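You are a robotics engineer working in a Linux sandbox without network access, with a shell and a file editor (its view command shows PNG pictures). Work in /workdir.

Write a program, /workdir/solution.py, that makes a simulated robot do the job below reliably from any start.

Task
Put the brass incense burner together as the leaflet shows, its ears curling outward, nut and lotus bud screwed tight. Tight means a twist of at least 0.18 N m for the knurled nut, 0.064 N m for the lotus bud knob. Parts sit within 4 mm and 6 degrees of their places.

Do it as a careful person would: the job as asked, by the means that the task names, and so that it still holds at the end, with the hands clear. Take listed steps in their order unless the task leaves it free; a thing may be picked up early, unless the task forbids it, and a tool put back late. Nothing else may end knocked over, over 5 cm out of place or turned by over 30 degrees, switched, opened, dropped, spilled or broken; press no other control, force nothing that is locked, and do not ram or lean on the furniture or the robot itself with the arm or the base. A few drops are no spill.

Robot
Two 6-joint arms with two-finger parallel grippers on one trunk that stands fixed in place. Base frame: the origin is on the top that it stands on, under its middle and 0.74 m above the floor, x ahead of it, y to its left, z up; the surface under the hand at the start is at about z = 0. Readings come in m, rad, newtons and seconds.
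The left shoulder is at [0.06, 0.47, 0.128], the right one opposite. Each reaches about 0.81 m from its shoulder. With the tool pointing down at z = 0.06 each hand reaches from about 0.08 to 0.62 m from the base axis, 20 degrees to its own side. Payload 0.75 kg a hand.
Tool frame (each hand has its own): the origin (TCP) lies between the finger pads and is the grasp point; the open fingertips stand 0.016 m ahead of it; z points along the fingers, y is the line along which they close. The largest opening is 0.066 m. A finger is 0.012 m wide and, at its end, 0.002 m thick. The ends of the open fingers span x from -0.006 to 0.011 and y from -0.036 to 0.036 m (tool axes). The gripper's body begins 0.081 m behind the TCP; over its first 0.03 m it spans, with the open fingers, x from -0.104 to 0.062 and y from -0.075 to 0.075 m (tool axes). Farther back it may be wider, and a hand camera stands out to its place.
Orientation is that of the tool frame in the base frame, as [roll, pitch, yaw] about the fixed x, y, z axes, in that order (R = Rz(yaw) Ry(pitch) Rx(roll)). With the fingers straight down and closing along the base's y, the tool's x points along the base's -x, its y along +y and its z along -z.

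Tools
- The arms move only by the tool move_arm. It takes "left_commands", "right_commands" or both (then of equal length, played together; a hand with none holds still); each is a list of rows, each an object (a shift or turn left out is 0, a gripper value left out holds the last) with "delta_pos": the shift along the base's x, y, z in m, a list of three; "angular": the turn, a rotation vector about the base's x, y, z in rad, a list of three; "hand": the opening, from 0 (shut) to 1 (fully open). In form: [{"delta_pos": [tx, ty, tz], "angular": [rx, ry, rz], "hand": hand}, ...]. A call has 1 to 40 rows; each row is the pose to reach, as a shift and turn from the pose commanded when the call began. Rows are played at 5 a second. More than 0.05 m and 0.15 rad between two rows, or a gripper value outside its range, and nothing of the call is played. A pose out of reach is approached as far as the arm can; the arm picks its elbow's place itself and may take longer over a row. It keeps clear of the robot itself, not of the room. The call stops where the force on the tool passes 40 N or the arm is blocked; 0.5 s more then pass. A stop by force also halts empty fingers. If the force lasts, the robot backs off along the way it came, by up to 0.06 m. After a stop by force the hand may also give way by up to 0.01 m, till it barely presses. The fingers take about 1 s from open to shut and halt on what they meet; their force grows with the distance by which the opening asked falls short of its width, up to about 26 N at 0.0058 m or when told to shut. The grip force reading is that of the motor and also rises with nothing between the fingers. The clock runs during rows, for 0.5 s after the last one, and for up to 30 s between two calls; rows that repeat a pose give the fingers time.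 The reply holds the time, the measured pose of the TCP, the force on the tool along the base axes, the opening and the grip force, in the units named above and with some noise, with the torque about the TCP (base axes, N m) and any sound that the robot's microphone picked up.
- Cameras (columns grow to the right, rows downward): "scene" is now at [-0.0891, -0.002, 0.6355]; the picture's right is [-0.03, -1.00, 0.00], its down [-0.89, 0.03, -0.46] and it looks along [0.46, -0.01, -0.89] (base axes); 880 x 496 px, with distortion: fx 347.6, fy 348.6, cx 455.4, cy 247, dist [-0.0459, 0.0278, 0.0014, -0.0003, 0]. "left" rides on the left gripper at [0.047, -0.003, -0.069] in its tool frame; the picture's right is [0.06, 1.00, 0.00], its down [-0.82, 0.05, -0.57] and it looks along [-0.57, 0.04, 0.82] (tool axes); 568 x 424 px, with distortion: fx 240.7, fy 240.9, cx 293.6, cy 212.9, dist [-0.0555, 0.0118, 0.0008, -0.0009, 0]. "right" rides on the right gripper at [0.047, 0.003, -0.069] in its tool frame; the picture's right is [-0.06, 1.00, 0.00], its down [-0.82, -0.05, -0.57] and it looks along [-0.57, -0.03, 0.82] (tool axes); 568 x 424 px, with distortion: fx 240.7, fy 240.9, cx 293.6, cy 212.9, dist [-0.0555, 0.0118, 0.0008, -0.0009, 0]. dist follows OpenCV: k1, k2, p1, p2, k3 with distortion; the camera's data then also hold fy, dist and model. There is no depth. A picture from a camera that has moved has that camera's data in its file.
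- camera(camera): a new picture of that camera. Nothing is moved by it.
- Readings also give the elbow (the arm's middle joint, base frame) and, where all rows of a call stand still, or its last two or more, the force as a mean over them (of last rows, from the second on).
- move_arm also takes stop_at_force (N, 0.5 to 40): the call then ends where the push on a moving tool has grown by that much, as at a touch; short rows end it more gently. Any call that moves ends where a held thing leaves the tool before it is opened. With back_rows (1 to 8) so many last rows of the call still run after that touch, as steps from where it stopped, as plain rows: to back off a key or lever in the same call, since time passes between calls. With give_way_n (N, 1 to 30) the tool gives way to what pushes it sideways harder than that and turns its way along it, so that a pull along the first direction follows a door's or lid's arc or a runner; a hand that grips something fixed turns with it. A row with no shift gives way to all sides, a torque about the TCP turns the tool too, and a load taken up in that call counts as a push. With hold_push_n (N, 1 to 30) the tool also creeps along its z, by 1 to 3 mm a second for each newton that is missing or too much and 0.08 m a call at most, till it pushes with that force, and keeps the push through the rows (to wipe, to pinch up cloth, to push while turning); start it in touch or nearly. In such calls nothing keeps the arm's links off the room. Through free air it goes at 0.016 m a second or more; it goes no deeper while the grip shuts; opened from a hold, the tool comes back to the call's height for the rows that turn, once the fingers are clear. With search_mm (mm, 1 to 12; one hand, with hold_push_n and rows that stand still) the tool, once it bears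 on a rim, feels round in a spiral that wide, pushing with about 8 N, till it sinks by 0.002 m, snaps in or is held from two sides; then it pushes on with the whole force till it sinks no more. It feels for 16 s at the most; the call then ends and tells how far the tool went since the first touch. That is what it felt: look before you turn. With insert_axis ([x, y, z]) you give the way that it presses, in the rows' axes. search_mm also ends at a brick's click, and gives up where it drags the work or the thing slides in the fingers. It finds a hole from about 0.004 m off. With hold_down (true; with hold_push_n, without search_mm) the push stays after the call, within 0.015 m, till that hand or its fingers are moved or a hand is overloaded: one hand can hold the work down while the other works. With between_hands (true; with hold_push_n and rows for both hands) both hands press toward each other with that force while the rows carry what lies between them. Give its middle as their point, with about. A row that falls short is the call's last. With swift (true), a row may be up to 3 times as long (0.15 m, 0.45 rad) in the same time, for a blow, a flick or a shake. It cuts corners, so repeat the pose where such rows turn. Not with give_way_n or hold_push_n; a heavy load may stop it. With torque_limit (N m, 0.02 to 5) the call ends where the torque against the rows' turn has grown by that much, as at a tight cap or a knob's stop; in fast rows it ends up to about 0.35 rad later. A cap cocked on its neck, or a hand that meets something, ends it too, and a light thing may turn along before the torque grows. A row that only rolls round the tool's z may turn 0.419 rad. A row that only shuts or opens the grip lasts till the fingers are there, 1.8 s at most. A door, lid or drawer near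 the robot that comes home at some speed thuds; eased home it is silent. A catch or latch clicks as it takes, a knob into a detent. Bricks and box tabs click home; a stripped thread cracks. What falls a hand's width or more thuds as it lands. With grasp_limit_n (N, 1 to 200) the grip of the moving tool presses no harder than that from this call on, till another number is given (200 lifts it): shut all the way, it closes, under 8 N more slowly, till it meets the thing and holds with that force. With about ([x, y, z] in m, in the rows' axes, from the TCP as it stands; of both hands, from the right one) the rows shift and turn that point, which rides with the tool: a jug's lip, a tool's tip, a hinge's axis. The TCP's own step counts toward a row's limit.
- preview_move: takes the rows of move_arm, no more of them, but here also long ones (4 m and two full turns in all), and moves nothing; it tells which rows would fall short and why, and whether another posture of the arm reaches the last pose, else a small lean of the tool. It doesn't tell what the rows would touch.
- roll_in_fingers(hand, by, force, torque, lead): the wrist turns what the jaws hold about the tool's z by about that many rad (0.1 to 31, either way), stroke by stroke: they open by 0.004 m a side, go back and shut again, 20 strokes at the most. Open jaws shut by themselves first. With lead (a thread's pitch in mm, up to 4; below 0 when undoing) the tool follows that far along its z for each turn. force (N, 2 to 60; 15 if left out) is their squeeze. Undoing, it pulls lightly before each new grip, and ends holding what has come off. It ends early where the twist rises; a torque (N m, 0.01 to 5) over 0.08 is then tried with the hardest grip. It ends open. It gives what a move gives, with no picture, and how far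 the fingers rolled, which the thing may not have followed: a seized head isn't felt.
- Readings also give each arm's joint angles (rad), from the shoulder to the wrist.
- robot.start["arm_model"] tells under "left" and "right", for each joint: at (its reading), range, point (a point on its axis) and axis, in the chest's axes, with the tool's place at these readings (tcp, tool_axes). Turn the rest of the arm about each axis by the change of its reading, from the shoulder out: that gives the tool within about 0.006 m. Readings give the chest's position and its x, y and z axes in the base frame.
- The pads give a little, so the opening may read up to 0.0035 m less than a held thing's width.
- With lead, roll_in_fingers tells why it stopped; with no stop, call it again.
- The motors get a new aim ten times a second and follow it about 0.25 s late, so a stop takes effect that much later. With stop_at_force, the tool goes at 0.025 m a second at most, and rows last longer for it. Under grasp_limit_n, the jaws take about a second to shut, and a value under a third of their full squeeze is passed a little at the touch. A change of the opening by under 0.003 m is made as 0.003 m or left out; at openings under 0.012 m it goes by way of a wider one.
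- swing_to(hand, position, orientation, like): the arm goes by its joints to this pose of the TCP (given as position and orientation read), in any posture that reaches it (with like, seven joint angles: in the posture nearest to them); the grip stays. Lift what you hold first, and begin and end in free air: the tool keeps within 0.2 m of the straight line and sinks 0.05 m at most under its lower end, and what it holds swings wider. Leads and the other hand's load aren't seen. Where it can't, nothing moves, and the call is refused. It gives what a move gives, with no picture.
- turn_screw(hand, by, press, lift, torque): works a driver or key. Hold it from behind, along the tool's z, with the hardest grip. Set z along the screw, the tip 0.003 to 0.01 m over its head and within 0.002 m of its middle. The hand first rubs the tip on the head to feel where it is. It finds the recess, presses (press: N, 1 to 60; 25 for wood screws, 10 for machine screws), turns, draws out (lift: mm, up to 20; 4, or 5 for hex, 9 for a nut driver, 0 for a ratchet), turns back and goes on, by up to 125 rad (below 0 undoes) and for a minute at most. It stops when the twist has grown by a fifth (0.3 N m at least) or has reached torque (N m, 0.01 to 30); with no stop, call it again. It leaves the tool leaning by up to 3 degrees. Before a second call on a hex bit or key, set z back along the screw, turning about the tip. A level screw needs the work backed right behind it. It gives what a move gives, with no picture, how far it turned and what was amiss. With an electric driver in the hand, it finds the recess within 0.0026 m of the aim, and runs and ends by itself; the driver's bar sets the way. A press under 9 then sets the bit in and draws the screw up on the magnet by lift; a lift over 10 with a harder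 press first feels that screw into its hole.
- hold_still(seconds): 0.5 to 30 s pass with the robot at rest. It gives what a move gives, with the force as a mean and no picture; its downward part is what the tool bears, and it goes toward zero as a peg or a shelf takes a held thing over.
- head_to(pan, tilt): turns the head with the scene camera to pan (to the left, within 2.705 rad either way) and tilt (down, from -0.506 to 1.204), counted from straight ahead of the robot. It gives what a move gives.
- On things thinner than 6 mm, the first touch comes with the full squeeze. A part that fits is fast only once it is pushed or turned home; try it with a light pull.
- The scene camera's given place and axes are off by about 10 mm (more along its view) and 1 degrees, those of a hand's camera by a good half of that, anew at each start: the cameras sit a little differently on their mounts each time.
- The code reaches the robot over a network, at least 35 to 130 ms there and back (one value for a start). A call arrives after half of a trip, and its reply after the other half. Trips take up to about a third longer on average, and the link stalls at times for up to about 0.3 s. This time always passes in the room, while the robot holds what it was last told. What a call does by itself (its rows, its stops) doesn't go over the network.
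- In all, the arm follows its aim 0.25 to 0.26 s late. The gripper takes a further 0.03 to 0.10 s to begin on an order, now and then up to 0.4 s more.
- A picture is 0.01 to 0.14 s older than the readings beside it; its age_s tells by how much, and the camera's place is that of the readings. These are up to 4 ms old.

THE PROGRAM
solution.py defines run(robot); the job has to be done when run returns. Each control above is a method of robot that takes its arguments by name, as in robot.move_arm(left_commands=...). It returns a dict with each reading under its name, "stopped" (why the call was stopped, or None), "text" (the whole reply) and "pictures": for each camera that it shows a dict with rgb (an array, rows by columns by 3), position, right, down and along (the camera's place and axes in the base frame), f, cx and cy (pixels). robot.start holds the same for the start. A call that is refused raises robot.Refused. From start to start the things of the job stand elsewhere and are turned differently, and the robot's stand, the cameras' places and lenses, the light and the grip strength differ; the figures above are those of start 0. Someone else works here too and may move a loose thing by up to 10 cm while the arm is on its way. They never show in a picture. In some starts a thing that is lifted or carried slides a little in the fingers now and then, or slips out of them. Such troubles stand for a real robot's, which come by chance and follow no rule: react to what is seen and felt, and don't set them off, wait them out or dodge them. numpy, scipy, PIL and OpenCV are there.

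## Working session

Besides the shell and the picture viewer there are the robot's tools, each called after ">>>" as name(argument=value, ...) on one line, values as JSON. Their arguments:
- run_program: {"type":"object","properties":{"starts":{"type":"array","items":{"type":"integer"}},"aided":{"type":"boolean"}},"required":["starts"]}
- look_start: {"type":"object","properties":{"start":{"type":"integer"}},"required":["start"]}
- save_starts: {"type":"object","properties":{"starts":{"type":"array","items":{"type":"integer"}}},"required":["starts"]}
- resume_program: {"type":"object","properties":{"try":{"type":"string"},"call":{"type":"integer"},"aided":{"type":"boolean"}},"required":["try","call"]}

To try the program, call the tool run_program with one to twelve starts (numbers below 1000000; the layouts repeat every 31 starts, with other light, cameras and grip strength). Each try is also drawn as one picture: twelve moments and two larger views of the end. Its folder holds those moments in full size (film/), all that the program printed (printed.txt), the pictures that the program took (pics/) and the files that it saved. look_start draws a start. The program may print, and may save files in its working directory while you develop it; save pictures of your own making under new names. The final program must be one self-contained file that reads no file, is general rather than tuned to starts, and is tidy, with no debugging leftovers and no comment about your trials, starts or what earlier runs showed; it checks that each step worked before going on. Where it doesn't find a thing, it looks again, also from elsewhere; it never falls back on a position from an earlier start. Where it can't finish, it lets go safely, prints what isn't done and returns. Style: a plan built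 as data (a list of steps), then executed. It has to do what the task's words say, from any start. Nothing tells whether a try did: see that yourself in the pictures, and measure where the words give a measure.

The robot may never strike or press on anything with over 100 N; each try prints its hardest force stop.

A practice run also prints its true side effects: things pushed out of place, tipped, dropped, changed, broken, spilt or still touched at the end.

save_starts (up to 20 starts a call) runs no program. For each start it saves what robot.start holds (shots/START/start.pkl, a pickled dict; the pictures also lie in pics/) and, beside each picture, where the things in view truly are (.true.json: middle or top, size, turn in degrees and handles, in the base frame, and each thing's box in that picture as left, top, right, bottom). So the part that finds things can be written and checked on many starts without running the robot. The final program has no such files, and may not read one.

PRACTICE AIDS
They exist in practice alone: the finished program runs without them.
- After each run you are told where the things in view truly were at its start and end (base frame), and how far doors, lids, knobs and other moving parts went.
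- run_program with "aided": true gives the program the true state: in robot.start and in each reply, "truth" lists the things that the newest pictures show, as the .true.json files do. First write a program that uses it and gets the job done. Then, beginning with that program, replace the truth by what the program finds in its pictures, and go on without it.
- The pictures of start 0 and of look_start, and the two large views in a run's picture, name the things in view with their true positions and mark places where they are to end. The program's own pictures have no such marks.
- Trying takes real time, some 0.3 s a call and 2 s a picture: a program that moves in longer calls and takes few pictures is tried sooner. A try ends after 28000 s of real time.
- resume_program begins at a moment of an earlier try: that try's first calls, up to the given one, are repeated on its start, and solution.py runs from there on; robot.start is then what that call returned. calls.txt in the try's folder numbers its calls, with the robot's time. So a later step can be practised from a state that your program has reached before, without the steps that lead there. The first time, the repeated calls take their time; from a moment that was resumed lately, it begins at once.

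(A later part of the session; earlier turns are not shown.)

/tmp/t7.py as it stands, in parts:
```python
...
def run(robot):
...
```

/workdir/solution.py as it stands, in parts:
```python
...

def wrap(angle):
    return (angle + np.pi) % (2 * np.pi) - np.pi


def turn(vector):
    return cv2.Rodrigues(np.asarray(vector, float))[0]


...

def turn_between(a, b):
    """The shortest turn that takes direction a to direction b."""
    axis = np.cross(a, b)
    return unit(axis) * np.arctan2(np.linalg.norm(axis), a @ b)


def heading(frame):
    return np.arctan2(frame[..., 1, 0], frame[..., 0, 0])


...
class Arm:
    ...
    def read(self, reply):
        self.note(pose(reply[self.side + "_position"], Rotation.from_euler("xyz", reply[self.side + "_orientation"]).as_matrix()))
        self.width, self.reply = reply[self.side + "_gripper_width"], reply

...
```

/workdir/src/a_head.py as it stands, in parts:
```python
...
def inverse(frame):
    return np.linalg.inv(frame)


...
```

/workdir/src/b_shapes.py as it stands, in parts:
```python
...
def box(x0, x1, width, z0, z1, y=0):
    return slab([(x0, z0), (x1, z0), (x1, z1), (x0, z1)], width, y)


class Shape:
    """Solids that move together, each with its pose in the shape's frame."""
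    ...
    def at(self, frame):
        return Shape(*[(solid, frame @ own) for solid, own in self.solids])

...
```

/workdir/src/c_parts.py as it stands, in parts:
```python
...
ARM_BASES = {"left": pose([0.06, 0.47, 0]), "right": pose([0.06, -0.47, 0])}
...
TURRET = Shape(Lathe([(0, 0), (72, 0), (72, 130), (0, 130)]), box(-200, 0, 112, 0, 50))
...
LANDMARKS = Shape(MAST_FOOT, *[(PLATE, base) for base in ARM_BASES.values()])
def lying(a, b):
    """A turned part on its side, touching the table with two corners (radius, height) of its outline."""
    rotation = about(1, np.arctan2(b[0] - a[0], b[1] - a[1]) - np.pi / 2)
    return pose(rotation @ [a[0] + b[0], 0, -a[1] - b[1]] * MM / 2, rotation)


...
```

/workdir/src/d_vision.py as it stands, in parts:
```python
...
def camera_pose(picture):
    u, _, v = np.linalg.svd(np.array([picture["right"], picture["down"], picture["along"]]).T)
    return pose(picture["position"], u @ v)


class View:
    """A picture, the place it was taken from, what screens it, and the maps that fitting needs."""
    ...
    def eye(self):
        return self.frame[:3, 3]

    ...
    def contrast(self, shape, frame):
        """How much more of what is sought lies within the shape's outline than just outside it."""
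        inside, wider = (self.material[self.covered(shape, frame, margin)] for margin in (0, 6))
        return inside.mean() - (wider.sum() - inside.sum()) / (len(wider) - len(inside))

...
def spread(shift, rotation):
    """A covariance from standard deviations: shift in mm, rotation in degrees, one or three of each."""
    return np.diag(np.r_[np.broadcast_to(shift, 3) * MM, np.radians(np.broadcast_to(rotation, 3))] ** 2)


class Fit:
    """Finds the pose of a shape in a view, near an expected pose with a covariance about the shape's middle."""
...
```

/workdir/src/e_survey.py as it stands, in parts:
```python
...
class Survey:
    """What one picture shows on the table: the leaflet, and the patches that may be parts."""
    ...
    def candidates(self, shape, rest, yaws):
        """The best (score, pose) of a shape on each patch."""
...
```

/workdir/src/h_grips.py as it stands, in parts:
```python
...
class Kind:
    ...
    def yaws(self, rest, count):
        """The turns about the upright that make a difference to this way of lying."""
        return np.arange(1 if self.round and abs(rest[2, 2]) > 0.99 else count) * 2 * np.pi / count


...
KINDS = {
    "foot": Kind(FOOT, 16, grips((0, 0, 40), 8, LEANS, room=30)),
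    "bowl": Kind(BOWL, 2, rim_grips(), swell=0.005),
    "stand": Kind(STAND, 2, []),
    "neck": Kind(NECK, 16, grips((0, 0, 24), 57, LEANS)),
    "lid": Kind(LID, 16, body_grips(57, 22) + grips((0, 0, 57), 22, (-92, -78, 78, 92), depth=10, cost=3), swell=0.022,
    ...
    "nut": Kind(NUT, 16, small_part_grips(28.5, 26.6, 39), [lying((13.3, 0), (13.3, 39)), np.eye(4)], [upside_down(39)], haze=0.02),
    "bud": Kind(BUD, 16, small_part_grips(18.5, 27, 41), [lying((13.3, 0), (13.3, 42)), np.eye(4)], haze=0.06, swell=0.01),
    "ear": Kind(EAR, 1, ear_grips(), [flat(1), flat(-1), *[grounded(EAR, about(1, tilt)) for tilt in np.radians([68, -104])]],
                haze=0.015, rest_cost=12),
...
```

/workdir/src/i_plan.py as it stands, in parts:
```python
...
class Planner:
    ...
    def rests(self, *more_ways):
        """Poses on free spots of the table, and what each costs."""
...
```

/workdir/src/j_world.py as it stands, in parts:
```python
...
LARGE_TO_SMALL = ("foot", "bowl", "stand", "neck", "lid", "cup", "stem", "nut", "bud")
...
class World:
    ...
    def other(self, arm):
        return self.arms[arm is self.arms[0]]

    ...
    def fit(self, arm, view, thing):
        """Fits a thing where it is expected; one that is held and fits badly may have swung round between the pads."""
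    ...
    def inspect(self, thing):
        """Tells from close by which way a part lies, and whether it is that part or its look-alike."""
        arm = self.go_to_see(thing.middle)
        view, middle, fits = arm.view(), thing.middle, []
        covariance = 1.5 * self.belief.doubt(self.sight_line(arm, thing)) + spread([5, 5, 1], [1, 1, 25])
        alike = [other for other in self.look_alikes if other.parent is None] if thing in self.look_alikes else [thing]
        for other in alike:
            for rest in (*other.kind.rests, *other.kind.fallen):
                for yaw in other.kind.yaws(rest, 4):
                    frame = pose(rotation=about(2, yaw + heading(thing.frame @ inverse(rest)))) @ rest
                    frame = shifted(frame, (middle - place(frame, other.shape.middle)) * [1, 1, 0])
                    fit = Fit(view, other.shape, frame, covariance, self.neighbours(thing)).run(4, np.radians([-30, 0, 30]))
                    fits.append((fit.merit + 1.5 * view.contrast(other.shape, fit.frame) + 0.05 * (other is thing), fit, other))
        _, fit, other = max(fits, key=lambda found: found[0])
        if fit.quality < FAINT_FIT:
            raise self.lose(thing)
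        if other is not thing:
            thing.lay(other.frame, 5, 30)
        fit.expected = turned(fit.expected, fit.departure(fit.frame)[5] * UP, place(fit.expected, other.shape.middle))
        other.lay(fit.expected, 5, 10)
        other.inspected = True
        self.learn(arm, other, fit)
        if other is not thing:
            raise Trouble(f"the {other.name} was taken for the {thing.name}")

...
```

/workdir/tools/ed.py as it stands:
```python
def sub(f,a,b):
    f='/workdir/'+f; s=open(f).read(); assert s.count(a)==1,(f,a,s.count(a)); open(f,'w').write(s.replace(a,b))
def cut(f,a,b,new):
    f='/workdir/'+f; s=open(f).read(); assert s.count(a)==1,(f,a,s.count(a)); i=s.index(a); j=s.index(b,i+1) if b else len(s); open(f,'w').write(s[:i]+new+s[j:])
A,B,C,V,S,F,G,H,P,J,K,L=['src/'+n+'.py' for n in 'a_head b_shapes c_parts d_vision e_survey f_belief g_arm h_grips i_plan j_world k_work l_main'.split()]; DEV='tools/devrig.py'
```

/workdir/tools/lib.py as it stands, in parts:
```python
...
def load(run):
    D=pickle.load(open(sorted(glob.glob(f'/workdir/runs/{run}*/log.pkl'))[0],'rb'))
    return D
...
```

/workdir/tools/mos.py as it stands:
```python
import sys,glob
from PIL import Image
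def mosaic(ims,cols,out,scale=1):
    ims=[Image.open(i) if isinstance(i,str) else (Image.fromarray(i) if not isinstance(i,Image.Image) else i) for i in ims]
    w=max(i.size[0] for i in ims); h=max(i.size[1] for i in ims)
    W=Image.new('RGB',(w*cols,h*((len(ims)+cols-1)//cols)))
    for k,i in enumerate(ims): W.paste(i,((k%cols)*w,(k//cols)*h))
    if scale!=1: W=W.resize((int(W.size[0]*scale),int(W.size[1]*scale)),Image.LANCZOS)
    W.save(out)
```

```bash
cd /workdir/tools; python - <<'E'
from ed import *
sub(H,'''[lying((13.3, 0), (13.3, 42)), np.eye(4)], haze=0.06, swell=0.01),''','''[lying((13.3, 0), (13.3, 42)), np.eye(4)],
                fallen=[lying((13.2, 24.2), (1.5, 42.2))], haze=0.06, swell=0.01),''')
sub(J,'''            for rest in (*other.kind.rests, *other.kind.fallen):
''','''            for k, rest in enumerate((*other.kind.rests, *other.kind.fallen)):
                likely = 0.05 * (other is thing) + 0.05 * (k < len(other.kind.rests))
''')
sub(J,'view.contrast(other.shape, fit.frame) + 0.05 * (other is thing), fit, other))','view.contrast(other.shape, fit.frame) + likely, fit, other))')
E
cd ..; grep -l "robot's body\|meet the robot" runs/0[23]*/printed.txt; python - <<'E'
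import sys; sys.path.insert(0,'tools')
from lib import *
hit=[];ok=[]
for d in sorted(glob.glob('runs/02[5-9]_*')+glob.glob('runs/03[0-3]_*')):
    if not glob.glob(d+'/log.pkl'): continue
    try: D=pickle.load(open(d+'/log.pkl','rb'))
    except Exception as e: continue
    for i,(n,k,r) in enumerate(D['log']):
        if n!='move_arm': continue
        side='left' if 'left_commands' in k else 'right'
        q=np.array(r[side+'_joint angles']); p=np.array(r[side+'_position'])-[.06,.47*(1 if side=='left' else -1),0]
        s=(r.get('stopped') or '')+r['text']
        if 'meet the robot' in s or "body" in s: print(d,i,side,q.round(2),p.round(3),np.hypot(*p[:2]).round(3),(r.get('stopped') or '')[:90]); 
        else: ok.append((np.hypot(*p[:2]),p[2],*q))
ok=np.array(ok); m=ok[ok[:,5]>2.5]; print(len(m)); 
m=m[np.argsort(m[:,0])]; print(m[:400:12].round(2))
E
```

```text
runs/025_start42 119 right [ 0.74 -0.58  0.    2.8   0.9   0.44  1.91] [0.13 0.21 0.08] 0.247 
runs/026_start34 511 right [ 1.64  0.05  0.    1.83  0.11  1.16 -0.88] [-0.05  0.38  0.13] 0.381 
runs/026_start43 121 left [ 1.32 -0.52  0.    2.77 -0.73  0.96 -1.24] [ 0.14 -0.12  0.06] 0.184 
runs/026_start55 299 left [ 0.54 -0.43  0.    2.7  -0.56  1.11  2.14] [0.16 0.01 0.06] 0.16 
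runs/027_start71 437 right [ 0.95 -0.35  0.    2.58 -0.23  1.14  2.47] [0.12 0.1  0.06] 0.153 
runs/027_start81 294 left [ 0.54 -0.52  0.    2.65 -0.08  1.05  1.74] [ 0.14 -0.07  0.06] 0.151 
runs/031_start112 259 left [ 0.53 -0.52  0.    2.65 -0.08  1.04  1.71] [ 0.14 -0.07  0.06] 0.154 
runs/031_start117 375 left [ 0.24 -0.5   0.    2.66  0.03  1.01 -1.66] [ 0.15 -0.04  0.06] 0.154 
runs/031_start137 461 right [ 1.52  0.47  0.    1.38  0.09  0.96 -1.56] [0.01 0.54 0.1 ] 0.543 
runs/031_start137 497 right [ 1.52  0.54  0.    1.39  0.11  0.9  -1.6 ] [0.01 0.55 0.06] 0.548 
runs/033_start143 273 left [ 0.56 -0.53  0.    2.65 -0.1   1.05  1.75] [ 0.14 -0.07  0.06] 0.153 
runs/033_start148 346 left [ 0.59 -0.5   0.    2.64 -0.26  1.12 -1.14] [ 0.14 -0.04  0.07] 0.15 
473
[[ 0.15  0.02  1.57 -0.11  0.    2.56 -0.07  1.07 -0.18]
 [ 0.15  0.06  0.34 -0.28  0.    2.52  0.    1.2  -0.03]
 [ 0.15  0.11  0.5  -0.62  0.    2.52 -0.05  1.27  1.65]
 [ 0.15  0.07 -0.11 -0.48  0.    2.62  0.29  1.15 -2.11]
 [ 0.15  0.05  0.95 -0.35  0.    2.58 -0.23  1.13  2.47]
 [ 0.16  0.02  1.86 -0.14  0.    2.56 -0.06  1.03 -0.09]
 [ 0.16  0.09 -0.37 -0.36  0.    2.54  0.44  1.34 -2.42]
 [ 0.16  0.06  0.54 -0.43  0.    2.7  -0.56  1.11  2.14]
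 [ 0.16  0.06  1.05 -0.23  0.    2.58 -0.48  1.22  2.49]
 [ 0.16  0.09  1.11 -0.3   0.    2.52 -0.5   1.37  2.46]
 [ 0.16  0.06  1.06 -0.24  0.    2.57 -0.49  1.22  2.49]
 [ 0.17  0.09  1.12 -0.31  0.    2.52 -0.51  1.37  2.49]
 [ 0.17  0.08  0.81 -0.53  0.    2.57 -0.02  1.1  -1.17]
 [ 0.17  0.08  0.34 -0.54  0.    2.57  0.04  1.1  -1.2 ]
 [ 0.17  0.04  1.61 -0.24  0.    2.51 -0.08  1.08 -0.3 ]
 [ 0.18  0.09  0.54 -0.46  0.    2.5  -0.04  1.14  1.6 ]
 [ 0.18  0.07  0.36 -0.47  0.    2.57  0.02  1.02 -0.04]
 [ 0.18  0.04  1.02 -0.33  0.    2.61 -0.01  0.88 -0.23]
 [ 0.18  0.08  1.39 -0.45  0.    2.51  0.    1.1  -2.69]
 [ 0.19  0.09  0.84 -0.48  0.    2.52 -0.03  1.07 -1.35]
 [ 0.19  0.06  0.26 -0.28  0.    2.61  0.59  1.07 -2.22]
 [ 0.2   0.05  0.41 -0.32  0.    2.54  0.02  0.94  2.32]
 [ 0.2   0.05  0.62 -0.32  0.    2.53 -0.    0.95  0.76]
 [ 0.2   0.05  0.64 -0.3   0.    2.53 -0.07  0.93  2.12]
 [ 0.21  0.05  0.6  -0.29  0.    2.52 -0.07  0.93  2.47]
 [ 0.21  0.07  0.27 -0.28  0.    2.53  0.55  1.06 -2.13]
 [ 0.21  0.02  1.08 -0.16  0.    2.54  0.01  0.79 -0.12]
 [ 0.22  0.11  1.62 -0.69  0.    2.66 -0.47  0.79  0.93]
 [ 0.23  0.02  0.93 -0.13  0.    2.53 -0.38  0.77 -1.15]
 [ 0.23  0.24 -0.53 -0.95  0.    2.6   1.11  1.16 -1.67]
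 [ 0.23  0.24 -0.44 -0.92  0.    2.59  1.12  1.2  -1.64]
 [ 0.23  0.09  1.61 -0.6   0.    2.71 -0.61  0.64  1.07]
 [ 0.24  0.02  1.23  0.12  0.    2.58 -1.06  1.05  2.62]
 [ 0.25  0.02  1.14  0.06  0.    2.52  0.87  0.96  0.7 ]]
```

```bash
cd /workdir; cat src/[a-y]_*.py > solution.py; python -m py_compile solution.py && echo ok; python -m pyflakes solution.py 2>&1 | head; python - <<'E'
import ast,re,collections
s=open('solution.py').read(); t=ast.parse(s)
names=collections.Counter(re.findall(r'[A-Za-z_]\w*',s))
for n in ast.walk(t):
    if isinstance(n,(ast.FunctionDef,ast.ClassDef)) and names[n.name]<2 and not n.name.startswith('__'): print('unused',n.name)
    if isinstance(n,ast.Name) and n.id.isupper() and names[n.id]<2: print('unused',n.id)
    if isinstance(n,ast.alias) and names[n.asname or n.name]<2: print('unused import',n.name)
E
grep -n "#" solution.py | grep -v -- "-----" ; grep -n "print(" solution.py; timeout 500 python tools/plansim.py 2>&1 | tail -5
```

```text
ok
python3.13: No module named pyflakes
unused wrap
unused turn_between
1682:            # The fault lay with the hand that missed it, or it lies otherwise than it seems to.
2258:                print(f"Stopped: {reason}. Not done: {', '.join(left)}.")
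2261:        print("The burner is put together, with nut and bud tight.")
2266:        print(f"The hands are not clear: {reason}.")
Traceback (most recent call last):
  File "/workdir/tools/plansim.py", line 46, in <module>
    for s in eval(sys.argv[1]): sim(s)
                  ~~~~~~~~^^^
IndexError: list index out of range
```

```bash
cd /workdir; grep -n "wrap(\|turn_between" src/*.py tools/devrig.py | grep -v _wrap; cd tools; python - <<'E'
from ed import *
cut(A,'def wrap(angle):','def turn(vector):','')
cut(A,'def turn_between(a, b):','def heading(frame):','')
E
cd ..; cat src/[a-y]_*.py > solution.py; python -m py_compile solution.py && echo ok; python - <<'E'
import ast,builtins,symtable
s=open('/workdir/solution.py').read()
g={}; exec(s,g)
def walk(t):
    for y in t.get_symbols():
        if y.is_global() and y.is_referenced() and y.get_name() not in g and not hasattr(builtins,y.get_name()): print('undefined',y.get_name(),t.get_name())
    for c in t.get_children(): walk(c)
walk(symtable.symtable(s,'s','exec'))
E
timeout 400 python tools/plansim.py "[0,4,23]" 2>&1 | tail -12
```

```text
src/a_head.py:31:def wrap(angle):
src/a_head.py:83:def turn_between(a, b):
ok
undefined a top
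undefined x top
undefined y top
undefined side top
undefined z top
undefined base top
undefined tilt top
undefined x0 top
undefined x1 top
undefined thick top
undefined radius top
undefined top top
undefined k top
undefined part top
0 stem:r+0(0) bowl:l+0(7) nut:r-39(6),r+0 ear:l+30(5),W84/220 ear:l+0(7),W96/220 neck:r+0(0) cup:r+0(0) lid:l+15(0) bud:l+0(11),r+50,r+0 23s
4 slide l+0(0.3) [0.03 0.02] stem:r-15(0) nut:*,l+0(8),l-39 bowl:l+0(5) nut:r+0(0) ear:l+15(3),W96/250 ear:l+0(6),W99/220 neck:r+0(0) cup:r+0(0) lid:l+15(0) bud:r-39(6),r+0 30s
23 slide l+0(0.5) [-0.1 -0.1] stem:l+0(0) bud:*,r+50(4) bowl:r+0(6) nut:l-39(6),r+0 ear:r+15(3),W97/250 ear:r+0(6),W98/220 neck:l+0(0) cup:l+0(0) lid:r-15(1) bud:l+0(0) 23s
```

>>> run_program(starts=[180,181,182,183,184,185,186,187,188,189,190,191])

```text
start 180: the program ran to its end; ended at 1044 s after 694 calls; force stops 0; side effects: none; picture: runs/034_start180/film.png
truly, at the start (base frame, m): burner foot middle [0.152, -0.016, 0.04], turned -34.0 degrees; burner stem middle [0.157, -0.28, 0.018], turned -100.0 degrees; burner bowl middle [0.25, 0.181, 0.028], turned 171.0 degrees; burner ear middle [0.181, 0.332, 0.05], turned -122.0 degrees; burner ear middle [0.223, 0.397, 0.05], turned 58.0 degrees; burner neck middle [0.364, -0.19, 0.014], turned 170.0 degrees; copper ash cup middle [0.425, -0.371, 0.018], turned -86.0 degrees; burner lid middle [0.409, 0.161, 0.037], turned 128.0 degrees; knurled nut middle [0.18, -0.173, 0.013], turned -159.0 degrees; lotus bud knob middle [0.31, -0.296, 0.013], turned 30.0 degrees; leaflet middle [0.581, -0.08, 0.133], turned -90.0 degrees; ear stand middle [0.202, 0.364, 0.014], turned -122.0 degrees
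truly, at the end (base frame, m): burner foot middle [0.152, -0.016, 0.04], turned -34.0 degrees; burner bowl middle [0.152, -0.015, 0.088], turned 75.0 degrees; burner ear middle [0.175, 0.065, 0.122], turned 75.0 degrees; burner ear middle [0.129, -0.096, 0.122], turned -105.0 degrees; burner neck middle [0.151, -0.016, 0.123], turned 177.0 degrees; burner lid middle [0.15, -0.017, 0.156], turned 107.0 degrees; lotus bud knob middle [0.15, -0.017, 0.203], turned -159.0 degrees; ear stand middle [0.201, 0.363, 0.014], turned -121.0 degrees
The burner is put together, with nut and bud tight.

start 181: the program ran to its end; ended at 965 s after 633 calls; force stops 0; side effects: none; picture: runs/034_start181/film.png
truly, at the start (base frame, m): burner foot middle [0.243, 0.058, 0.04], turned 179.0 degrees; burner stem middle [0.165, 0.214, 0.018], turned 98.0 degrees; burner bowl middle [0.057, -0.153, 0.028], turned 30.0 degrees; burner ear middle [0.236, -0.261, 0.05], turned 96.0 degrees; burner ear middle [0.243, -0.338, 0.05], turned -84.0 degrees; burner neck middle [0.033, 0.165, 0.014], turned 147.0 degrees; copper ash cup middle [0.224, 0.42, 0.018], turned 135.0 degrees; burner lid middle [0.314, -0.124, 0.037], turned -129.0 degrees; knurled nut middle [0.221, 0.287, 0.013], turned -72.0 degrees; lotus bud knob middle [0.204, -0.07, 0.013], turned 107.0 degrees; ear stand middle [0.239, -0.299, 0.014], turned 96.0 degrees
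truly, at the end (base frame, m): burner foot middle [0.232, 0.061, 0.04], turned 169.0 degrees; burner bowl middle [0.233, 0.061, 0.088], turned 35.0 degrees; burner ear middle [0.302, 0.109, 0.122], turned 35.0 degrees; burner ear middle [0.164, 0.013, 0.122], turned -145.0 degrees; burner neck middle [0.234, 0.06, 0.123], turned 147.0 degrees; burner lid middle [0.235, 0.059, 0.156], turned 122.0 degrees; lotus bud knob middle [0.235, 0.059, 0.203], turned 154.0 degrees; ear stand middle [0.239, -0.298, 0.014], turned 96.0 degrees
The burner is put together, with nut and bud tight.

start 182: the program ran to its end; ended at 1030 s after 645 calls; force stops 0; side effects: none; picture: runs/034_start182/film.png
truly, at the start (base frame, m): burner foot middle [0.2, -0.065, 0.04], turned -171.0 degrees; burner stem middle [0.186, -0.2, 0.018], turned 176.0 degrees; burner bowl middle [0.124, 0.155, 0.028], turned 67.0 degrees; burner ear middle [0.251, 0.294, 0.05], turned -75.0 degrees; burner ear middle [0.233, 0.37, 0.05], turned 105.0 degrees; burner neck middle [0.416, -0.205, 0.014], turned 129.0 degrees; copper ash cup middle [0.271, -0.245, 0.018], turned 66.0 degrees; burner lid middle [0.363, 0.147, 0.037], turned 22.0 degrees; knurled nut middle [0.273, -0.347, 0.013], turned -32.0 degrees; lotus bud knob middle [0.366, -0.337, 0.013], turned -154.0 degrees; ear stand middle [0.242, 0.332, 0.014], turned -75.0 degrees; leaflet middle [0.629, 0.025, 0.133], turned -90.0 degrees
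truly, at the end (base frame, m): burner foot middle [0.203, -0.067, 0.04], turned -174.0 degrees; burner bowl middle [0.202, -0.067, 0.088], turned 134.0 degrees; burner ear middle [0.145, -0.006, 0.122], turned 134.0 degrees; burner ear middle [0.26, -0.128, 0.122], turned -46.0 degrees; burner neck middle [0.202, -0.066, 0.123], turned 130.0 degrees; burner lid middle [0.201, -0.066, 0.156], turned -129.0 degrees; lotus bud knob middle [0.201, -0.066, 0.203], turned -172.0 degrees; ear stand middle [0.242, 0.333, 0.014], turned -75.0 degrees
The burner is put together, with nut and bud tight.

start 183: the program ran to its end; ended at 1042 s after 671 calls; force stops 0; side effects: none; picture: runs/034_start183/film.png
truly, at the start (base frame, m): burner foot middle [0.304, -0.071, 0.04], turned -88.0 degrees; burner stem middle [0.266, -0.421, 0.018], turned 44.0 degrees; burner bowl middle [0.21, 0.092, 0.028], turned 170.0 degrees; burner ear middle [0.258, 0.342, 0.05], turned -83.0 degrees; burner ear middle [0.25, 0.42, 0.05], turned 97.0 degrees; burner neck middle [0.333, -0.263, 0.014], turned -105.0 degrees; copper ash cup middle [0.063, -0.295, 0.018], turned 0.0 degrees; burner lid middle [0.464, 0.052, 0.037], turned 30.0 degrees; knurled nut middle [0.132, -0.101, 0.013], turned -91.0 degrees; lotus bud knob middle [0.365, 0.167, 0.013], turned -84.0 degrees; leaflet middle [0.653, -0.079, 0.133], turned -89.0 degrees; ear stand middle [0.254, 0.381, 0.014], turned -83.0 degrees
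truly, at the end (base frame, m): burner foot middle [0.263, -0.054, 0.04], turned -94.0 degrees; burner bowl middle [0.263, -0.055, 0.088], turned 126.0 degrees; burner ear middle [0.215, 0.014, 0.122], turned 126.0 degrees; burner ear middle [0.311, -0.123, 0.122], turned -54.0 degrees; burner neck middle [0.263, -0.054, 0.123], turned -101.0 degrees; burner lid middle [0.262, -0.053, 0.156], turned 12.0 degrees; lotus bud knob middle [0.262, -0.053, 0.203], turned 58.0 degrees; ear stand middle [0.25, 0.383, 0.014], turned -81.0 degrees
The burner is put together, with nut and bud tight.

start 184: the program ran to its end; ended at 1131 s after 725 calls; force stops 0; side effects: none; picture: runs/034_start184/film.png
truly, at the start (base frame, m): burner foot middle [0.157, -0.054, 0.04], turned 44.0 degrees; burner stem middle [0.186, 0.133, 0.018], turned -51.0 degrees; burner bowl middle [0.232, 0.281, 0.028], turned 18.0 degrees; burner ear middle [0.22, 0.401, 0.05], turned -88.0 degrees; burner ear middle [0.219, 0.479, 0.05], turned 92.0 degrees; burner neck middle [0.394, -0.183, 0.014], turned -32.0 degrees; copper ash cup middle [0.169, -0.269, 0.018], turned 118.0 degrees; burner lid middle [0.425, 0.27, 0.037], turned 102.0 degrees; knurled nut middle [0.026, -0.202, 0.013], turned 106.0 degrees; lotus bud knob middle [0.349, 0.155, 0.013], turned -134.0 degrees; ear stand middle [0.219, 0.44, 0.014], turned -88.0 degrees; leaflet middle [0.612, -0.031, 0.133], turned -85.0 degrees
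truly, at the end (base frame, m): burner foot middle [0.157, -0.053, 0.04], turned 44.0 degrees; burner stem middle [0.157, -0.052, 0.042], turned 55.0 degrees; burner bowl middle [0.156, -0.053, 0.088], turned 44.0 degrees; burner ear middle [0.217, 0.005, 0.122], turned 44.0 degrees; burner ear middle [0.095, -0.11, 0.122], turned -136.0 degrees; burner neck middle [0.156, -0.052, 0.123], turned -12.0 degrees; burner lid middle [0.156, -0.051, 0.156], turned 5.0 degrees; lotus bud knob middle [0.156, -0.051, 0.203], turned 67.0 degrees; ear stand middle [0.222, 0.439, 0.014], turned -88.0 degrees
The burner is put together, with nut and bud tight.

start 185: the program ran to its end; ended at 1065 s after 684 calls; force stops 0; side effects: none; picture: runs/034_start185/film.png
truly, at the start (base frame, m): burner foot middle [0.136, -0.227, 0.04], turned 85.0 degrees; burner stem middle [0.19, 0.424, 0.018], turned 2.0 degrees; burner bowl middle [0.395, 0.044, 0.028], turned -63.0 degrees; burner ear middle [0.339, -0.224, 0.05], turned 128.0 degrees; burner ear middle [0.386, -0.287, 0.05], turned -52.0 degrees; burner neck middle [0.039, 0.237, 0.014], turned 104.0 degrees; copper ash cup middle [0.167, 0.269, 0.018], turned 140.0 degrees; burner lid middle [0.143, 0.04, 0.037], turned -100.0 degrees; knurled nut middle [0.271, 0.24, 0.013], turned 73.0 degrees; lotus bud knob middle [0.251, 0.156, 0.013], turned -124.0 degrees; ear stand middle [0.363, -0.255, 0.014], turned 128.0 degrees
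truly, at the end (base frame, m): burner foot middle [0.136, -0.228, 0.04], turned 84.0 degrees; burner bowl middle [0.137, -0.227, 0.088], turned -55.0 degrees; burner ear middle [0.09, -0.158, 0.122], turned 125.0 degrees; burner ear middle [0.184, -0.297, 0.122], turned -55.0 degrees; burner neck middle [0.136, -0.227, 0.123], turned 0.0 degrees; burner lid middle [0.136, -0.225, 0.156], turned 143.0 degrees; lotus bud knob middle [0.136, -0.225, 0.203], turned -121.0 degrees; ear stand middle [0.361, -0.257, 0.014], turned 129.0 degrees
The burner is put together, with nut and bud tight.

start 186: the program ran to its end; ended at 1373 s after 877 calls; force stops 0; side effects: none; picture: runs/034_start186/film.png
truly, at the start (base frame, m): burner foot middle [0.181, -0.047, 0.04], turned 111.0 degrees; burner stem middle [0.399, -0.427, 0.018], turned 64.0 degrees; burner bowl middle [0.182, 0.143, 0.028], turned -93.0 degrees; burner ear middle [0.187, 0.3, 0.05], turned -102.0 degrees; burner ear middle [0.204, 0.377, 0.05], turned 78.0 degrees; burner neck middle [0.337, -0.226, 0.014], turned -102.0 degrees; copper ash cup middle [0.282, -0.368, 0.018], turned 109.0 degrees; burner lid middle [0.456, 0.251, 0.037], turned 105.0 degrees; knurled nut middle [0.108, -0.239, 0.013], turned -2.0 degrees; lotus bud knob middle [0.424, 0.134, 0.013], turned -170.0 degrees; leaflet middle [0.58, -0.165, 0.133], turned -94.0 degrees; ear stand middle [0.195, 0.339, 0.014], turned -102.0 degrees
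truly, at the end (base frame, m): burner foot middle [0.182, -0.046, 0.04], turned 110.0 degrees; burner stem middle [0.182, -0.045, 0.042], turned -102.0 degrees; burner bowl middle [0.181, -0.046, 0.088], turned -139.0 degrees; burner ear middle [0.245, 0.009, 0.122], turned 41.0 degrees; burner ear middle [0.117, -0.1, 0.122], turned -139.0 degrees; burner neck middle [0.181, -0.045, 0.123], turned -87.0 degrees; burner lid middle [0.181, -0.044, 0.156], turned -36.0 degrees; lotus bud knob middle [0.181, -0.044, 0.203], turned -13.0 degrees; ear stand middle [0.196, 0.337, 0.014], turned -101.0 degrees; leaflet middle [0.58, -0.165, 0.133], turned -94.0 degrees
The burner is put together, with nut and bud tight.

start 187: the program ran to its end; ended at 1047 s after 720 calls; force stops 0; side effects: none; picture: runs/034_start187/film.png
truly, at the start (base frame, m): burner foot middle [0.229, 0.051, 0.04], turned 95.0 degrees; burner stem middle [0.338, 0.167, 0.018], turned -99.0 degrees; burner bowl middle [0.233, -0.147, 0.028], turned 43.0 degrees; burner ear middle [0.348, -0.319, 0.05], turned 109.0 degrees; burner ear middle [0.373, -0.393, 0.05], turned -71.0 degrees; burner neck middle [0.046, 0.211, 0.014], turned -107.0 degrees; copper ash cup middle [0.285, 0.342, 0.018], turned 11.0 degrees; burner lid middle [0.077, -0.137, 0.037], turned 78.0 degrees; knurled nut middle [0.17, 0.173, 0.013], turned -153.0 degrees; lotus bud knob middle [0.356, 0.084, 0.013], turned -64.0 degrees; ear stand middle [0.36, -0.356, 0.014], turned 109.0 degrees
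truly, at the end (base frame, m): burner foot middle [0.227, 0.051, 0.04], turned 92.0 degrees; burner bowl middle [0.227, 0.051, 0.088], turned 118.0 degrees; burner ear middle [0.187, 0.126, 0.122], turned 118.0 degrees; burner ear middle [0.265, -0.023, 0.122], turned -62.0 degrees; burner neck middle [0.228, 0.051, 0.123], turned -79.0 degrees; burner lid middle [0.228, 0.05, 0.156], turned 118.0 degrees; lotus bud knob middle [0.228, 0.05, 0.203], turned -27.0 degrees; ear stand middle [0.363, -0.355, 0.014], turned 109.0 degrees
The burner is put together, with nut and bud tight.

start 188: the program ran to its end; ended at 947 s after 594 calls; force stops 0; side effects: none; picture: runs/034_start188/film.png
truly, at the start (base frame, m): burner foot middle [0.213, 0.104, 0.04], turned 106.0 degrees; burner stem middle [0.315, 0.308, 0.018], turned -140.0 degrees; burner bowl middle [0.131, -0.112, 0.028], turned 88.0 degrees; burner ear middle [0.294, -0.246, 0.05], turned 76.0 degrees; burner ear middle [0.274, -0.322, 0.05], turned -104.0 degrees; burner neck middle [0.039, 0.148, 0.014], turned 99.0 degrees; copper ash cup middle [0.172, 0.353, 0.018], turned 72.0 degrees; burner lid middle [0.059, -0.269, 0.037], turned 159.0 degrees; knurled nut middle [0.032, 0.343, 0.013], turned 111.0 degrees; lotus bud knob middle [0.303, -0.045, 0.013], turned 133.0 degrees; ear stand middle [0.284, -0.284, 0.014], turned 76.0 degrees
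truly, at the end (base frame, m): burner foot middle [0.185, 0.059, 0.04], turned 109.0 degrees; burner bowl middle [0.185, 0.059, 0.088], turned -65.0 degrees; burner ear middle [0.151, 0.136, 0.122], turned 115.0 degrees; burner ear middle [0.221, -0.017, 0.122], turned -65.0 degrees; burner neck middle [0.186, 0.059, 0.123], turned -169.0 degrees; burner lid middle [0.185, 0.058, 0.156], turned -68.0 degrees; lotus bud knob middle [0.185, 0.058, 0.203], turned 109.0 degrees; ear stand middle [0.285, -0.282, 0.014], turned 75.0 degrees
The burner is put together, with nut and bud tight.

start 189: the program ran to its end; ended at 1135 s after 737 calls; force stops 0; side effects: none; picture: runs/034_start189/film.png
truly, at the start (base frame, m): burner foot middle [0.289, -0.048, 0.04], turned -96.0 degrees; burner stem middle [0.147, -0.097, 0.018], turned 158.0 degrees; burner bowl middle [0.141, 0.132, 0.028], turned -12.0 degrees; burner ear middle [0.308, 0.164, 0.05], turned -91.0 degrees; burner ear middle [0.31, 0.242, 0.05], turned 89.0 degrees; burner neck middle [0.34, -0.337, 0.014], turned 34.0 degrees; copper ash cup middle [0.154, -0.32, 0.018], turned 57.0 degrees; burner lid middle [0.424, 0.198, 0.037], turned -75.0 degrees; knurled nut middle [0.18, 0.016, 0.013], turned -65.0 degrees; lotus bud knob middle [0.067, -0.129, 0.013], turned 6.0 degrees; ear stand middle [0.309, 0.203, 0.014], turned -91.0 degrees; leaflet middle [0.592, -0.152, 0.133], turned -92.0 degrees
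truly, at the end (base frame, m): burner foot middle [0.282, -0.052, 0.04], turned -99.0 degrees; burner bowl middle [0.282, -0.051, 0.088], turned -91.0 degrees; burner ear middle [0.285, 0.033, 0.122], turned 89.0 degrees; burner ear middle [0.28, -0.135, 0.122], turned -91.0 degrees; burner neck middle [0.284, -0.051, 0.123], turned 82.0 degrees; burner lid middle [0.285, -0.049, 0.156], turned 138.0 degrees; lotus bud knob middle [0.285, -0.049, 0.203], turned -38.0 degrees; ear stand middle [0.305, 0.207, 0.014], turned -90.0 degrees; leaflet middle [0.592, -0.152, 0.133], turned -92.0 degrees
The burner is put together, with nut and bud tight.

start 190: the program ran to its end; ended at 1229 s after 827 calls; force stops 0; side effects: none; picture: runs/034_start190/film.png
truly, at the start (base frame, m): burner foot middle [0.156, -0.043, 0.04], turned 47.0 degrees; burner stem middle [0.012, -0.318, 0.018], turned 128.0 degrees; burner bowl middle [0.168, 0.193, 0.028], turned 14.0 degrees; burner ear middle [0.2, 0.319, 0.05], turned -87.0 degrees; burner ear middle [0.196, 0.396, 0.05], turned 93.0 degrees; burner neck middle [0.331, -0.198, 0.014], turned -76.0 degrees; copper ash cup middle [0.199, -0.208, 0.018], turned 45.0 degrees; burner lid middle [0.353, 0.228, 0.037], turned -60.0 degrees; knurled nut middle [0.33, 0.016, 0.013], turned 35.0 degrees; lotus bud knob middle [0.301, -0.299, 0.013], turned -126.0 degrees; leaflet middle [0.552, 0.082, 0.133], turned -88.0 degrees; ear stand middle [0.198, 0.357, 0.014], turned -87.0 degrees
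truly, at the end (base frame, m): burner foot middle [0.132, -0.027, 0.04], turned 22.0 degrees; burner bowl middle [0.132, -0.027, 0.088], turned 46.0 degrees; burner ear middle [0.074, -0.087, 0.122], turned -134.0 degrees; burner ear middle [0.191, 0.033, 0.122], turned 46.0 degrees; burner neck middle [0.133, -0.025, 0.123], turned -112.0 degrees; burner lid middle [0.135, -0.025, 0.156], turned 129.0 degrees; lotus bud knob middle [0.135, -0.025, 0.203], turned 20.0 degrees; ear stand middle [0.198, 0.361, 0.014], turned -85.0 degrees
The burner is put together, with nut and bud tight.

start 191: the program ran to its end; ended at 308 s after 186 calls; force stops 0; side effects: burner ash is still touched; picture: runs/034_start191/film.png
truly, at the start (base frame, m): burner foot middle [0.275, -0.044, 0.04], turned -86.0 degrees; burner stem middle [0.113, 0.011, 0.018], turned 49.0 degrees; burner bowl middle [0.298, 0.142, 0.028], turned -90.0 degrees; burner ear middle [0.133, 0.236, 0.05], turned -52.0 degrees; burner ear middle [0.086, 0.299, 0.05], turned 128.0 degrees; burner neck middle [0.276, -0.31, 0.014], turned 128.0 degrees; copper ash cup middle [0.289, -0.477, 0.018], turned -119.0 degrees; burner lid middle [0.444, 0.199, 0.037], turned 14.0 degrees; knurled nut middle [0.112, -0.107, 0.013], turned 153.0 degrees; lotus bud knob middle [0.461, -0.025, 0.013], turned 100.0 degrees; leaflet middle [0.647, -0.02, 0.133], turned -91.0 degrees; ear stand middle [0.11, 0.267, 0.014], turned -52.0 degrees
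truly, at the end (base frame, m): burner foot middle [0.275, -0.044, 0.04], turned -86.0 degrees; burner stem middle [0.113, 0.011, 0.018], turned 49.0 degrees; burner bowl middle [0.298, 0.142, 0.028], turned -90.0 degrees; burner ear middle [0.133, 0.236, 0.05], turned -52.0 degrees; burner ear middle [0.086, 0.299, 0.05], turned 128.0 degrees; burner neck middle [0.276, -0.31, 0.014], turned 128.0 degrees; copper ash cup middle [0.269, -0.424, 0.247], turned -10.0 degrees; burner lid middle [0.444, 0.199, 0.037], turned 14.0 degrees; knurled nut middle [0.112, -0.107, 0.013], turned 153.0 degrees; lotus bud knob middle [0.461, -0.025, 0.013], turned 100.0 degrees; ear stand middle [0.11, 0.267, 0.014], turned -52.0 degrees
Stopped: the stem has slipped out. Not done: stem, bowl, nut, first ear, second ear, neck, cup, lid, bud.
```

```bash
cd /workdir; cp solution.py /tmp/sol034.py; ls runs/034_start191 runs/034_start191/pics | head -40; ls runs/034_start191/pics | grep -c png; cat tools/tp.py
```

```text
runs/034_start191:
calls.txt
film
film.png
pics
printed.txt
solution.py

runs/034_start191/pics:
000_left.json
000_left.png
000_right.json
000_right.png
000_scene.json
000_scene.png
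002_left.json
002_left.png
005_left.json
005_left.png
007_right.json
007_right.png
009_right.json
009_right.png
010_scene.json
010_scene.png
013_left.json
013_left.png
017_right.json
017_right.png
018_scene.json
018_scene.png
021_right.json
021_right.png
031_scene.json
031_scene.png
032_scene.json
032_scene.png
034_right.json
034_right.png
045_scene.json
53
# tp.py rundir name ... -> /tmp/o.png (pictures of a tidy run)
import sys,cv2,numpy as np,glob
d=glob.glob('/workdir/runs/'+sys.argv[1]+'*')[0]; ims=[]
for n in sys.argv[2:]:
    f=glob.glob(d+'/pics/%03d_*.png'%int(n))[0]; im=cv2.imread(f)
    im=im if 'scene' in f else im[::-1,::-1]
    im=cv2.resize(im,(480,358)).copy(); cv2.putText(im,f.split('/')[-1][:-4],(5,20),0,.6,(255,255,255),2); ims.append(im)
while len(ims)%3: ims.append(ims[0]*0)
cv2.imwrite('/tmp/o.png',np.vstack([np.hstack(ims[i:i+3]) for i in range(0,len(ims),3)]))
```

View /workdir/runs/034_start191/film.png

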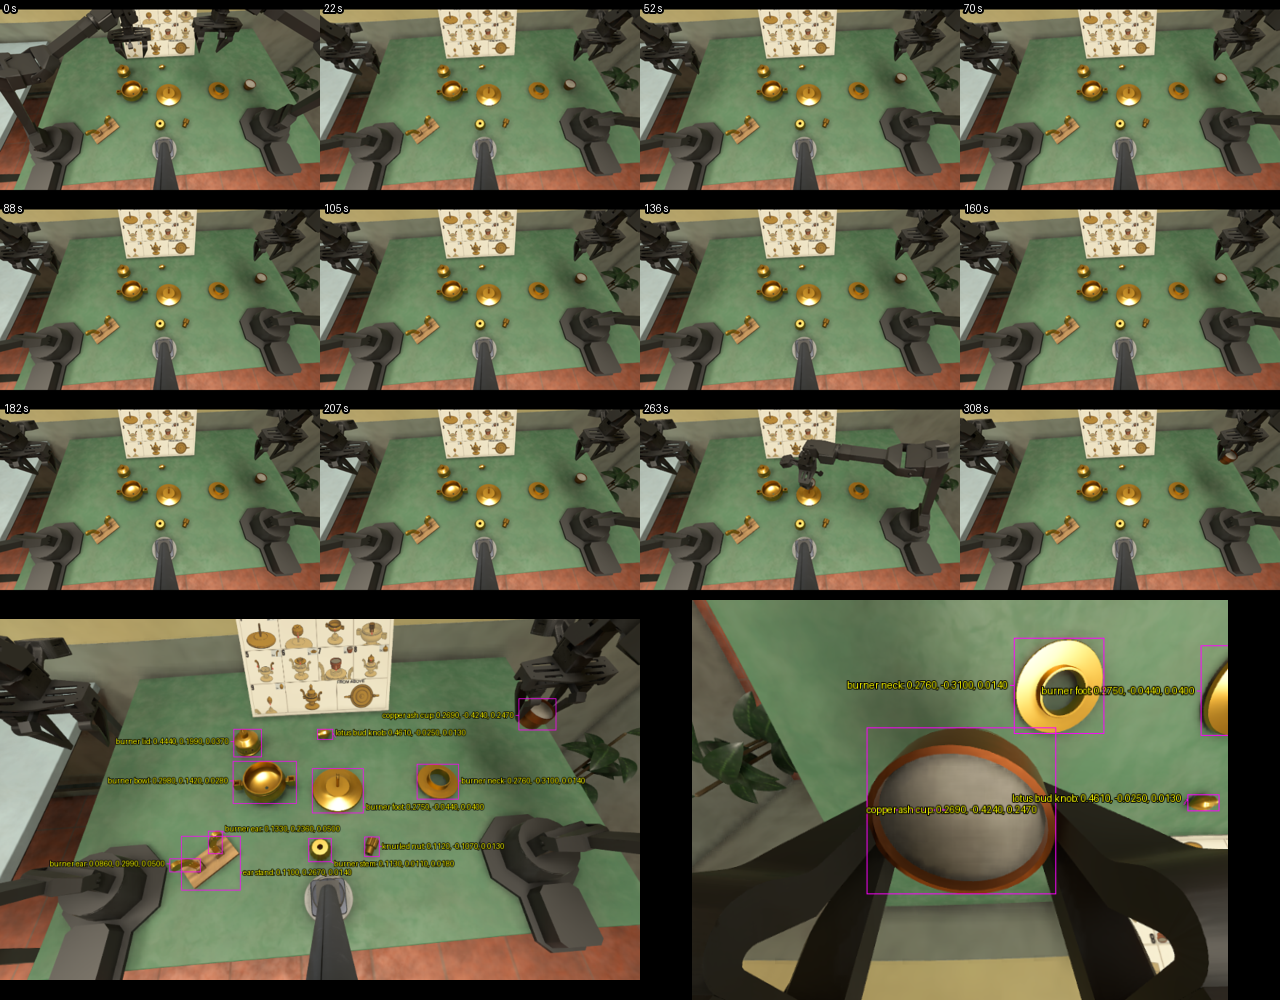

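```bash
cd /workdir; cat runs/034_start191/pics/010_scene.json | head -c 700; echo; cat > /tmp/sv.py <<'E'
import sys; sys.path.insert(0,'/workdir/tools')
from lib import *
def pic_file(f):
    j=json.load(open(f[:-4]+'.json')); j['rgb']=cv2.imread(f)[...,::-1].copy(); return j
def scene_of(picture):
    frame=camera_pose(picture)
    others = sum((TURRET.at(base) for base in ARM_BASES.values()), Shape(box(-60, 0, 60, 61, 62)))
    fit = Fit(View(picture, stuff="robot"), LANDMARKS, np.eye(4), spread([10, 10, 16], 0.9), others).run()
    return View(picture, inverse(fit.frame)@frame)
if __name__=='__main__':
    v=scene_of(pic_file(sys.argv[1])); s=Survey(v)
    for w,p in s.patches: print(w.round(3),p)
    for n in LARGE_TO_SMALL[3:]:
        k=KINDS[n]; c=s.candidates(k.shape,k.rests[0],k.yaws(k.rests[0],16))
        print(n,[(round(sc,2),tuple((f[:2,3]*1e3).round().tolist())) for sc,f in sorted(c,key=lambda x:-x[0])])
    im=v.rgb[...,::-1].copy(); o=np.vstack([im,np.dstack([s.mask*255]*3)]); cv2.imwrite('/tmp/o.png',cv2.resize(o,None,fx=1.3,fy=1.3))
E
python /tmp/sv.py runs/034_start191/pics/010_scene.png; cat runs/034_start191/calls.txt | awk '{printf "%s:%s ", $1, $4}' | fold -w 220
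```

```text
{"position": [-0.0883, -0.0076, 0.6365], "right": [-0.1048, -0.9945, 0.0], "down": [-0.8744, 0.0922, -0.4763], "along": [0.4737, -0.0499, -0.8793], "f": 394.3, "cx": 455.4, "cy": 247.0, "fy": 395.4, "dist": [-0.0459, 0.0278, 0.0014, -0.0003, 0], "model": "radial", "age_s": 0.044}
[0.11 0.01 0.02] [426 301  29  31]
[ 0.11 -0.11  0.02] [502 299  19  26]
[0.11 0.27 0.02] [234 290  94  80]
[0.28 0.58 0.02] [120 242  12  36]
[ 0.26 -0.04  0.02] [429 205  70  61]
[ 0.27 -0.3   0.02] [573 199  57  49]
[ 0.28 -0.47  0.02] [670 198  29  24]
[0.31 0.14 0.02] [320 194  86  58]
[ 0.31 -0.5   0.02] [678 192  26  19]
[ 0.46 -0.02  0.02] [437 151  18  13]
[0.44 0.2  0.02] [322 151  37  38]
neck [(0.97, (277.0, -309.0)), (0.75, (306.0, 143.0)), (0.68, (272.0, -56.0)), (0.62, (457.0, 200.0)), (0.59, (124.0, 263.0))]
lid [(0.93, (443.0, 197.0)), (0.72, (262.0, -319.0)), (0.69, (126.0, 245.0)), (0.66, (273.0, -14.0)), (0.64, (330.0, 133.0)), (0.43, (129.0, 14.0))]
cup [(0.68, (114.0, 13.0)), (0.68, (125.0, 234.0)), (0.68, (279.0, -279.0)), (0.67, (428.0, 198.0)), (0.64, (250.0, -78.0)), (0.64, (279.0, 159.0)), (0.56, (291.0, -476.0)), (0.55, (290.0, -477.0))]
stem [(0.87, (114.0, 11.0)), (0.66, (425.0, 200.0)), (0.65, (81.0, 285.0)), (0.63, (255.0, -331.0)), (0.62, (282.0, 167.0)), (0.61, (286.0, -472.0)), (0.61, (269.0, -84.0)), (0.61, (288.0, -474.0)), (0.44, (117.0, -103.0))]
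nut [(0.83, (93.0, -98.0)), (0.75, (272.0, -461.0)), (0.74, (102.0, 347.0)), (0.73, (308.0, 106.0)), (0.72, (309.0, -467.0)), (0.7, (461.0, 2.0)), (0.69, (491.0, 211.0)), (0.68, (282.0, -259.0)), (0.68, (92.0, 20.0)), (0.68, (280.0, 16.0))]
bud [(0.84, (460.0, -5.0)), (0.8, (102.0, -103.0)), (0.76, (283.0, -457.0)), (0.75, (302.0, -486.0)), (0.73, (111.0, -8.0)), (0.73, (313.0, 225.0)), (0.72, (144.0, 257.0)), (0.7, (414.0, 182.0)), (0.67, (287.0, -264.0)), (0.64, (284.0, 13.0))]
1:swing_to 2:camera 3:move_arm 4:camera 5:swing_to 6:camera 7:move_arm 8:camera 9:camera 10:move_arm 11:camera 12:move_arm 13:move_arm 14:camera 15:camera 16:move_arm 17:camera 18:move_arm 19:move_arm 20:swing_to 21:move
_arm 22:move_arm 23:move_arm 24:swing_to 25:move_arm 26:camera 27:camera 28:move_arm 29:camera 30:move_arm 31:move_arm 32:swing_to 33:move_arm 34:move_arm 35:move_arm 36:swing_to 37:move_arm 38:camera 39:camera 40:move_a
rm 41:camera 42:move_arm 43:move_arm 44:swing_to 45:move_arm 46:move_arm 47:move_arm 48:swing_to 49:move_arm 50:camera 51:camera 52:move_arm 53:camera 54:move_arm 55:camera 56:move_arm 57:move_arm 58:swing_to 59:move_arm
 60:move_arm 61:move_arm 62:swing_to 63:move_arm 64:camera 65:camera 66:move_arm 67:camera 68:move_arm 69:camera 70:move_arm 71:move_arm 72:swing_to 73:move_arm 74:move_arm 75:move_arm 76:swing_to 77:move_arm 78:camera 7
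9:camera 80:move_arm 81:camera 82:move_arm 83:camera 84:move_arm 85:camera 86:move_arm 87:move_arm 88:swing_to 89:move_arm 90:move_arm 91:move_arm 92:swing_to 93:move_arm 94:camera 95:camera 96:move_arm 97:camera 98:move
_arm 99:camera 100:move_arm 101:move_arm 102:swing_to 103:move_arm 104:move_arm 105:move_arm 106:swing_to 107:move_arm 108:camera 109:camera 110:move_arm 111:camera 112:move_arm 113:camera 114:move_arm 115:camera 116:mov
e_arm 117:move_arm 118:swing_to 119:move_arm 120:move_arm 121:move_arm 122:swing_to 123:move_arm 124:camera 125:camera 126:move_arm 127:camera 128:move_arm 129:camera 130:move_arm 131:camera 132:move_arm 133:camera 134:m
ove_arm 135:camera 136:move_arm 137:move_arm 138:camera 139:move_arm 140:move_arm 141:camera 142:move_arm 143:move_arm 144:swing_to 145:move_arm 146:move_arm 147:swing_to 148:move_arm 149:camera 150:move_arm 151:camera 1
52:move_arm 153:move_arm 154:camera 155:move_arm 156:move_arm 157:move_arm 158:move_arm 159:camera 160:move_arm 161:move_arm 162:move_arm 163:move_arm 164:move_arm 165:move_arm 166:move_arm 167:move_arm 168:move_arm 169:
move_arm 170:move_arm 171:move_arm 172:move_arm 173:move_arm 174:move_arm 175:move_arm 176:move_arm 177:move_arm 178:move_arm 179:move_arm 180:move_arm 181:swing_to 182:move_arm 183:move_arm 184:move_arm 185:swing_to 186
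:move_arm 
```

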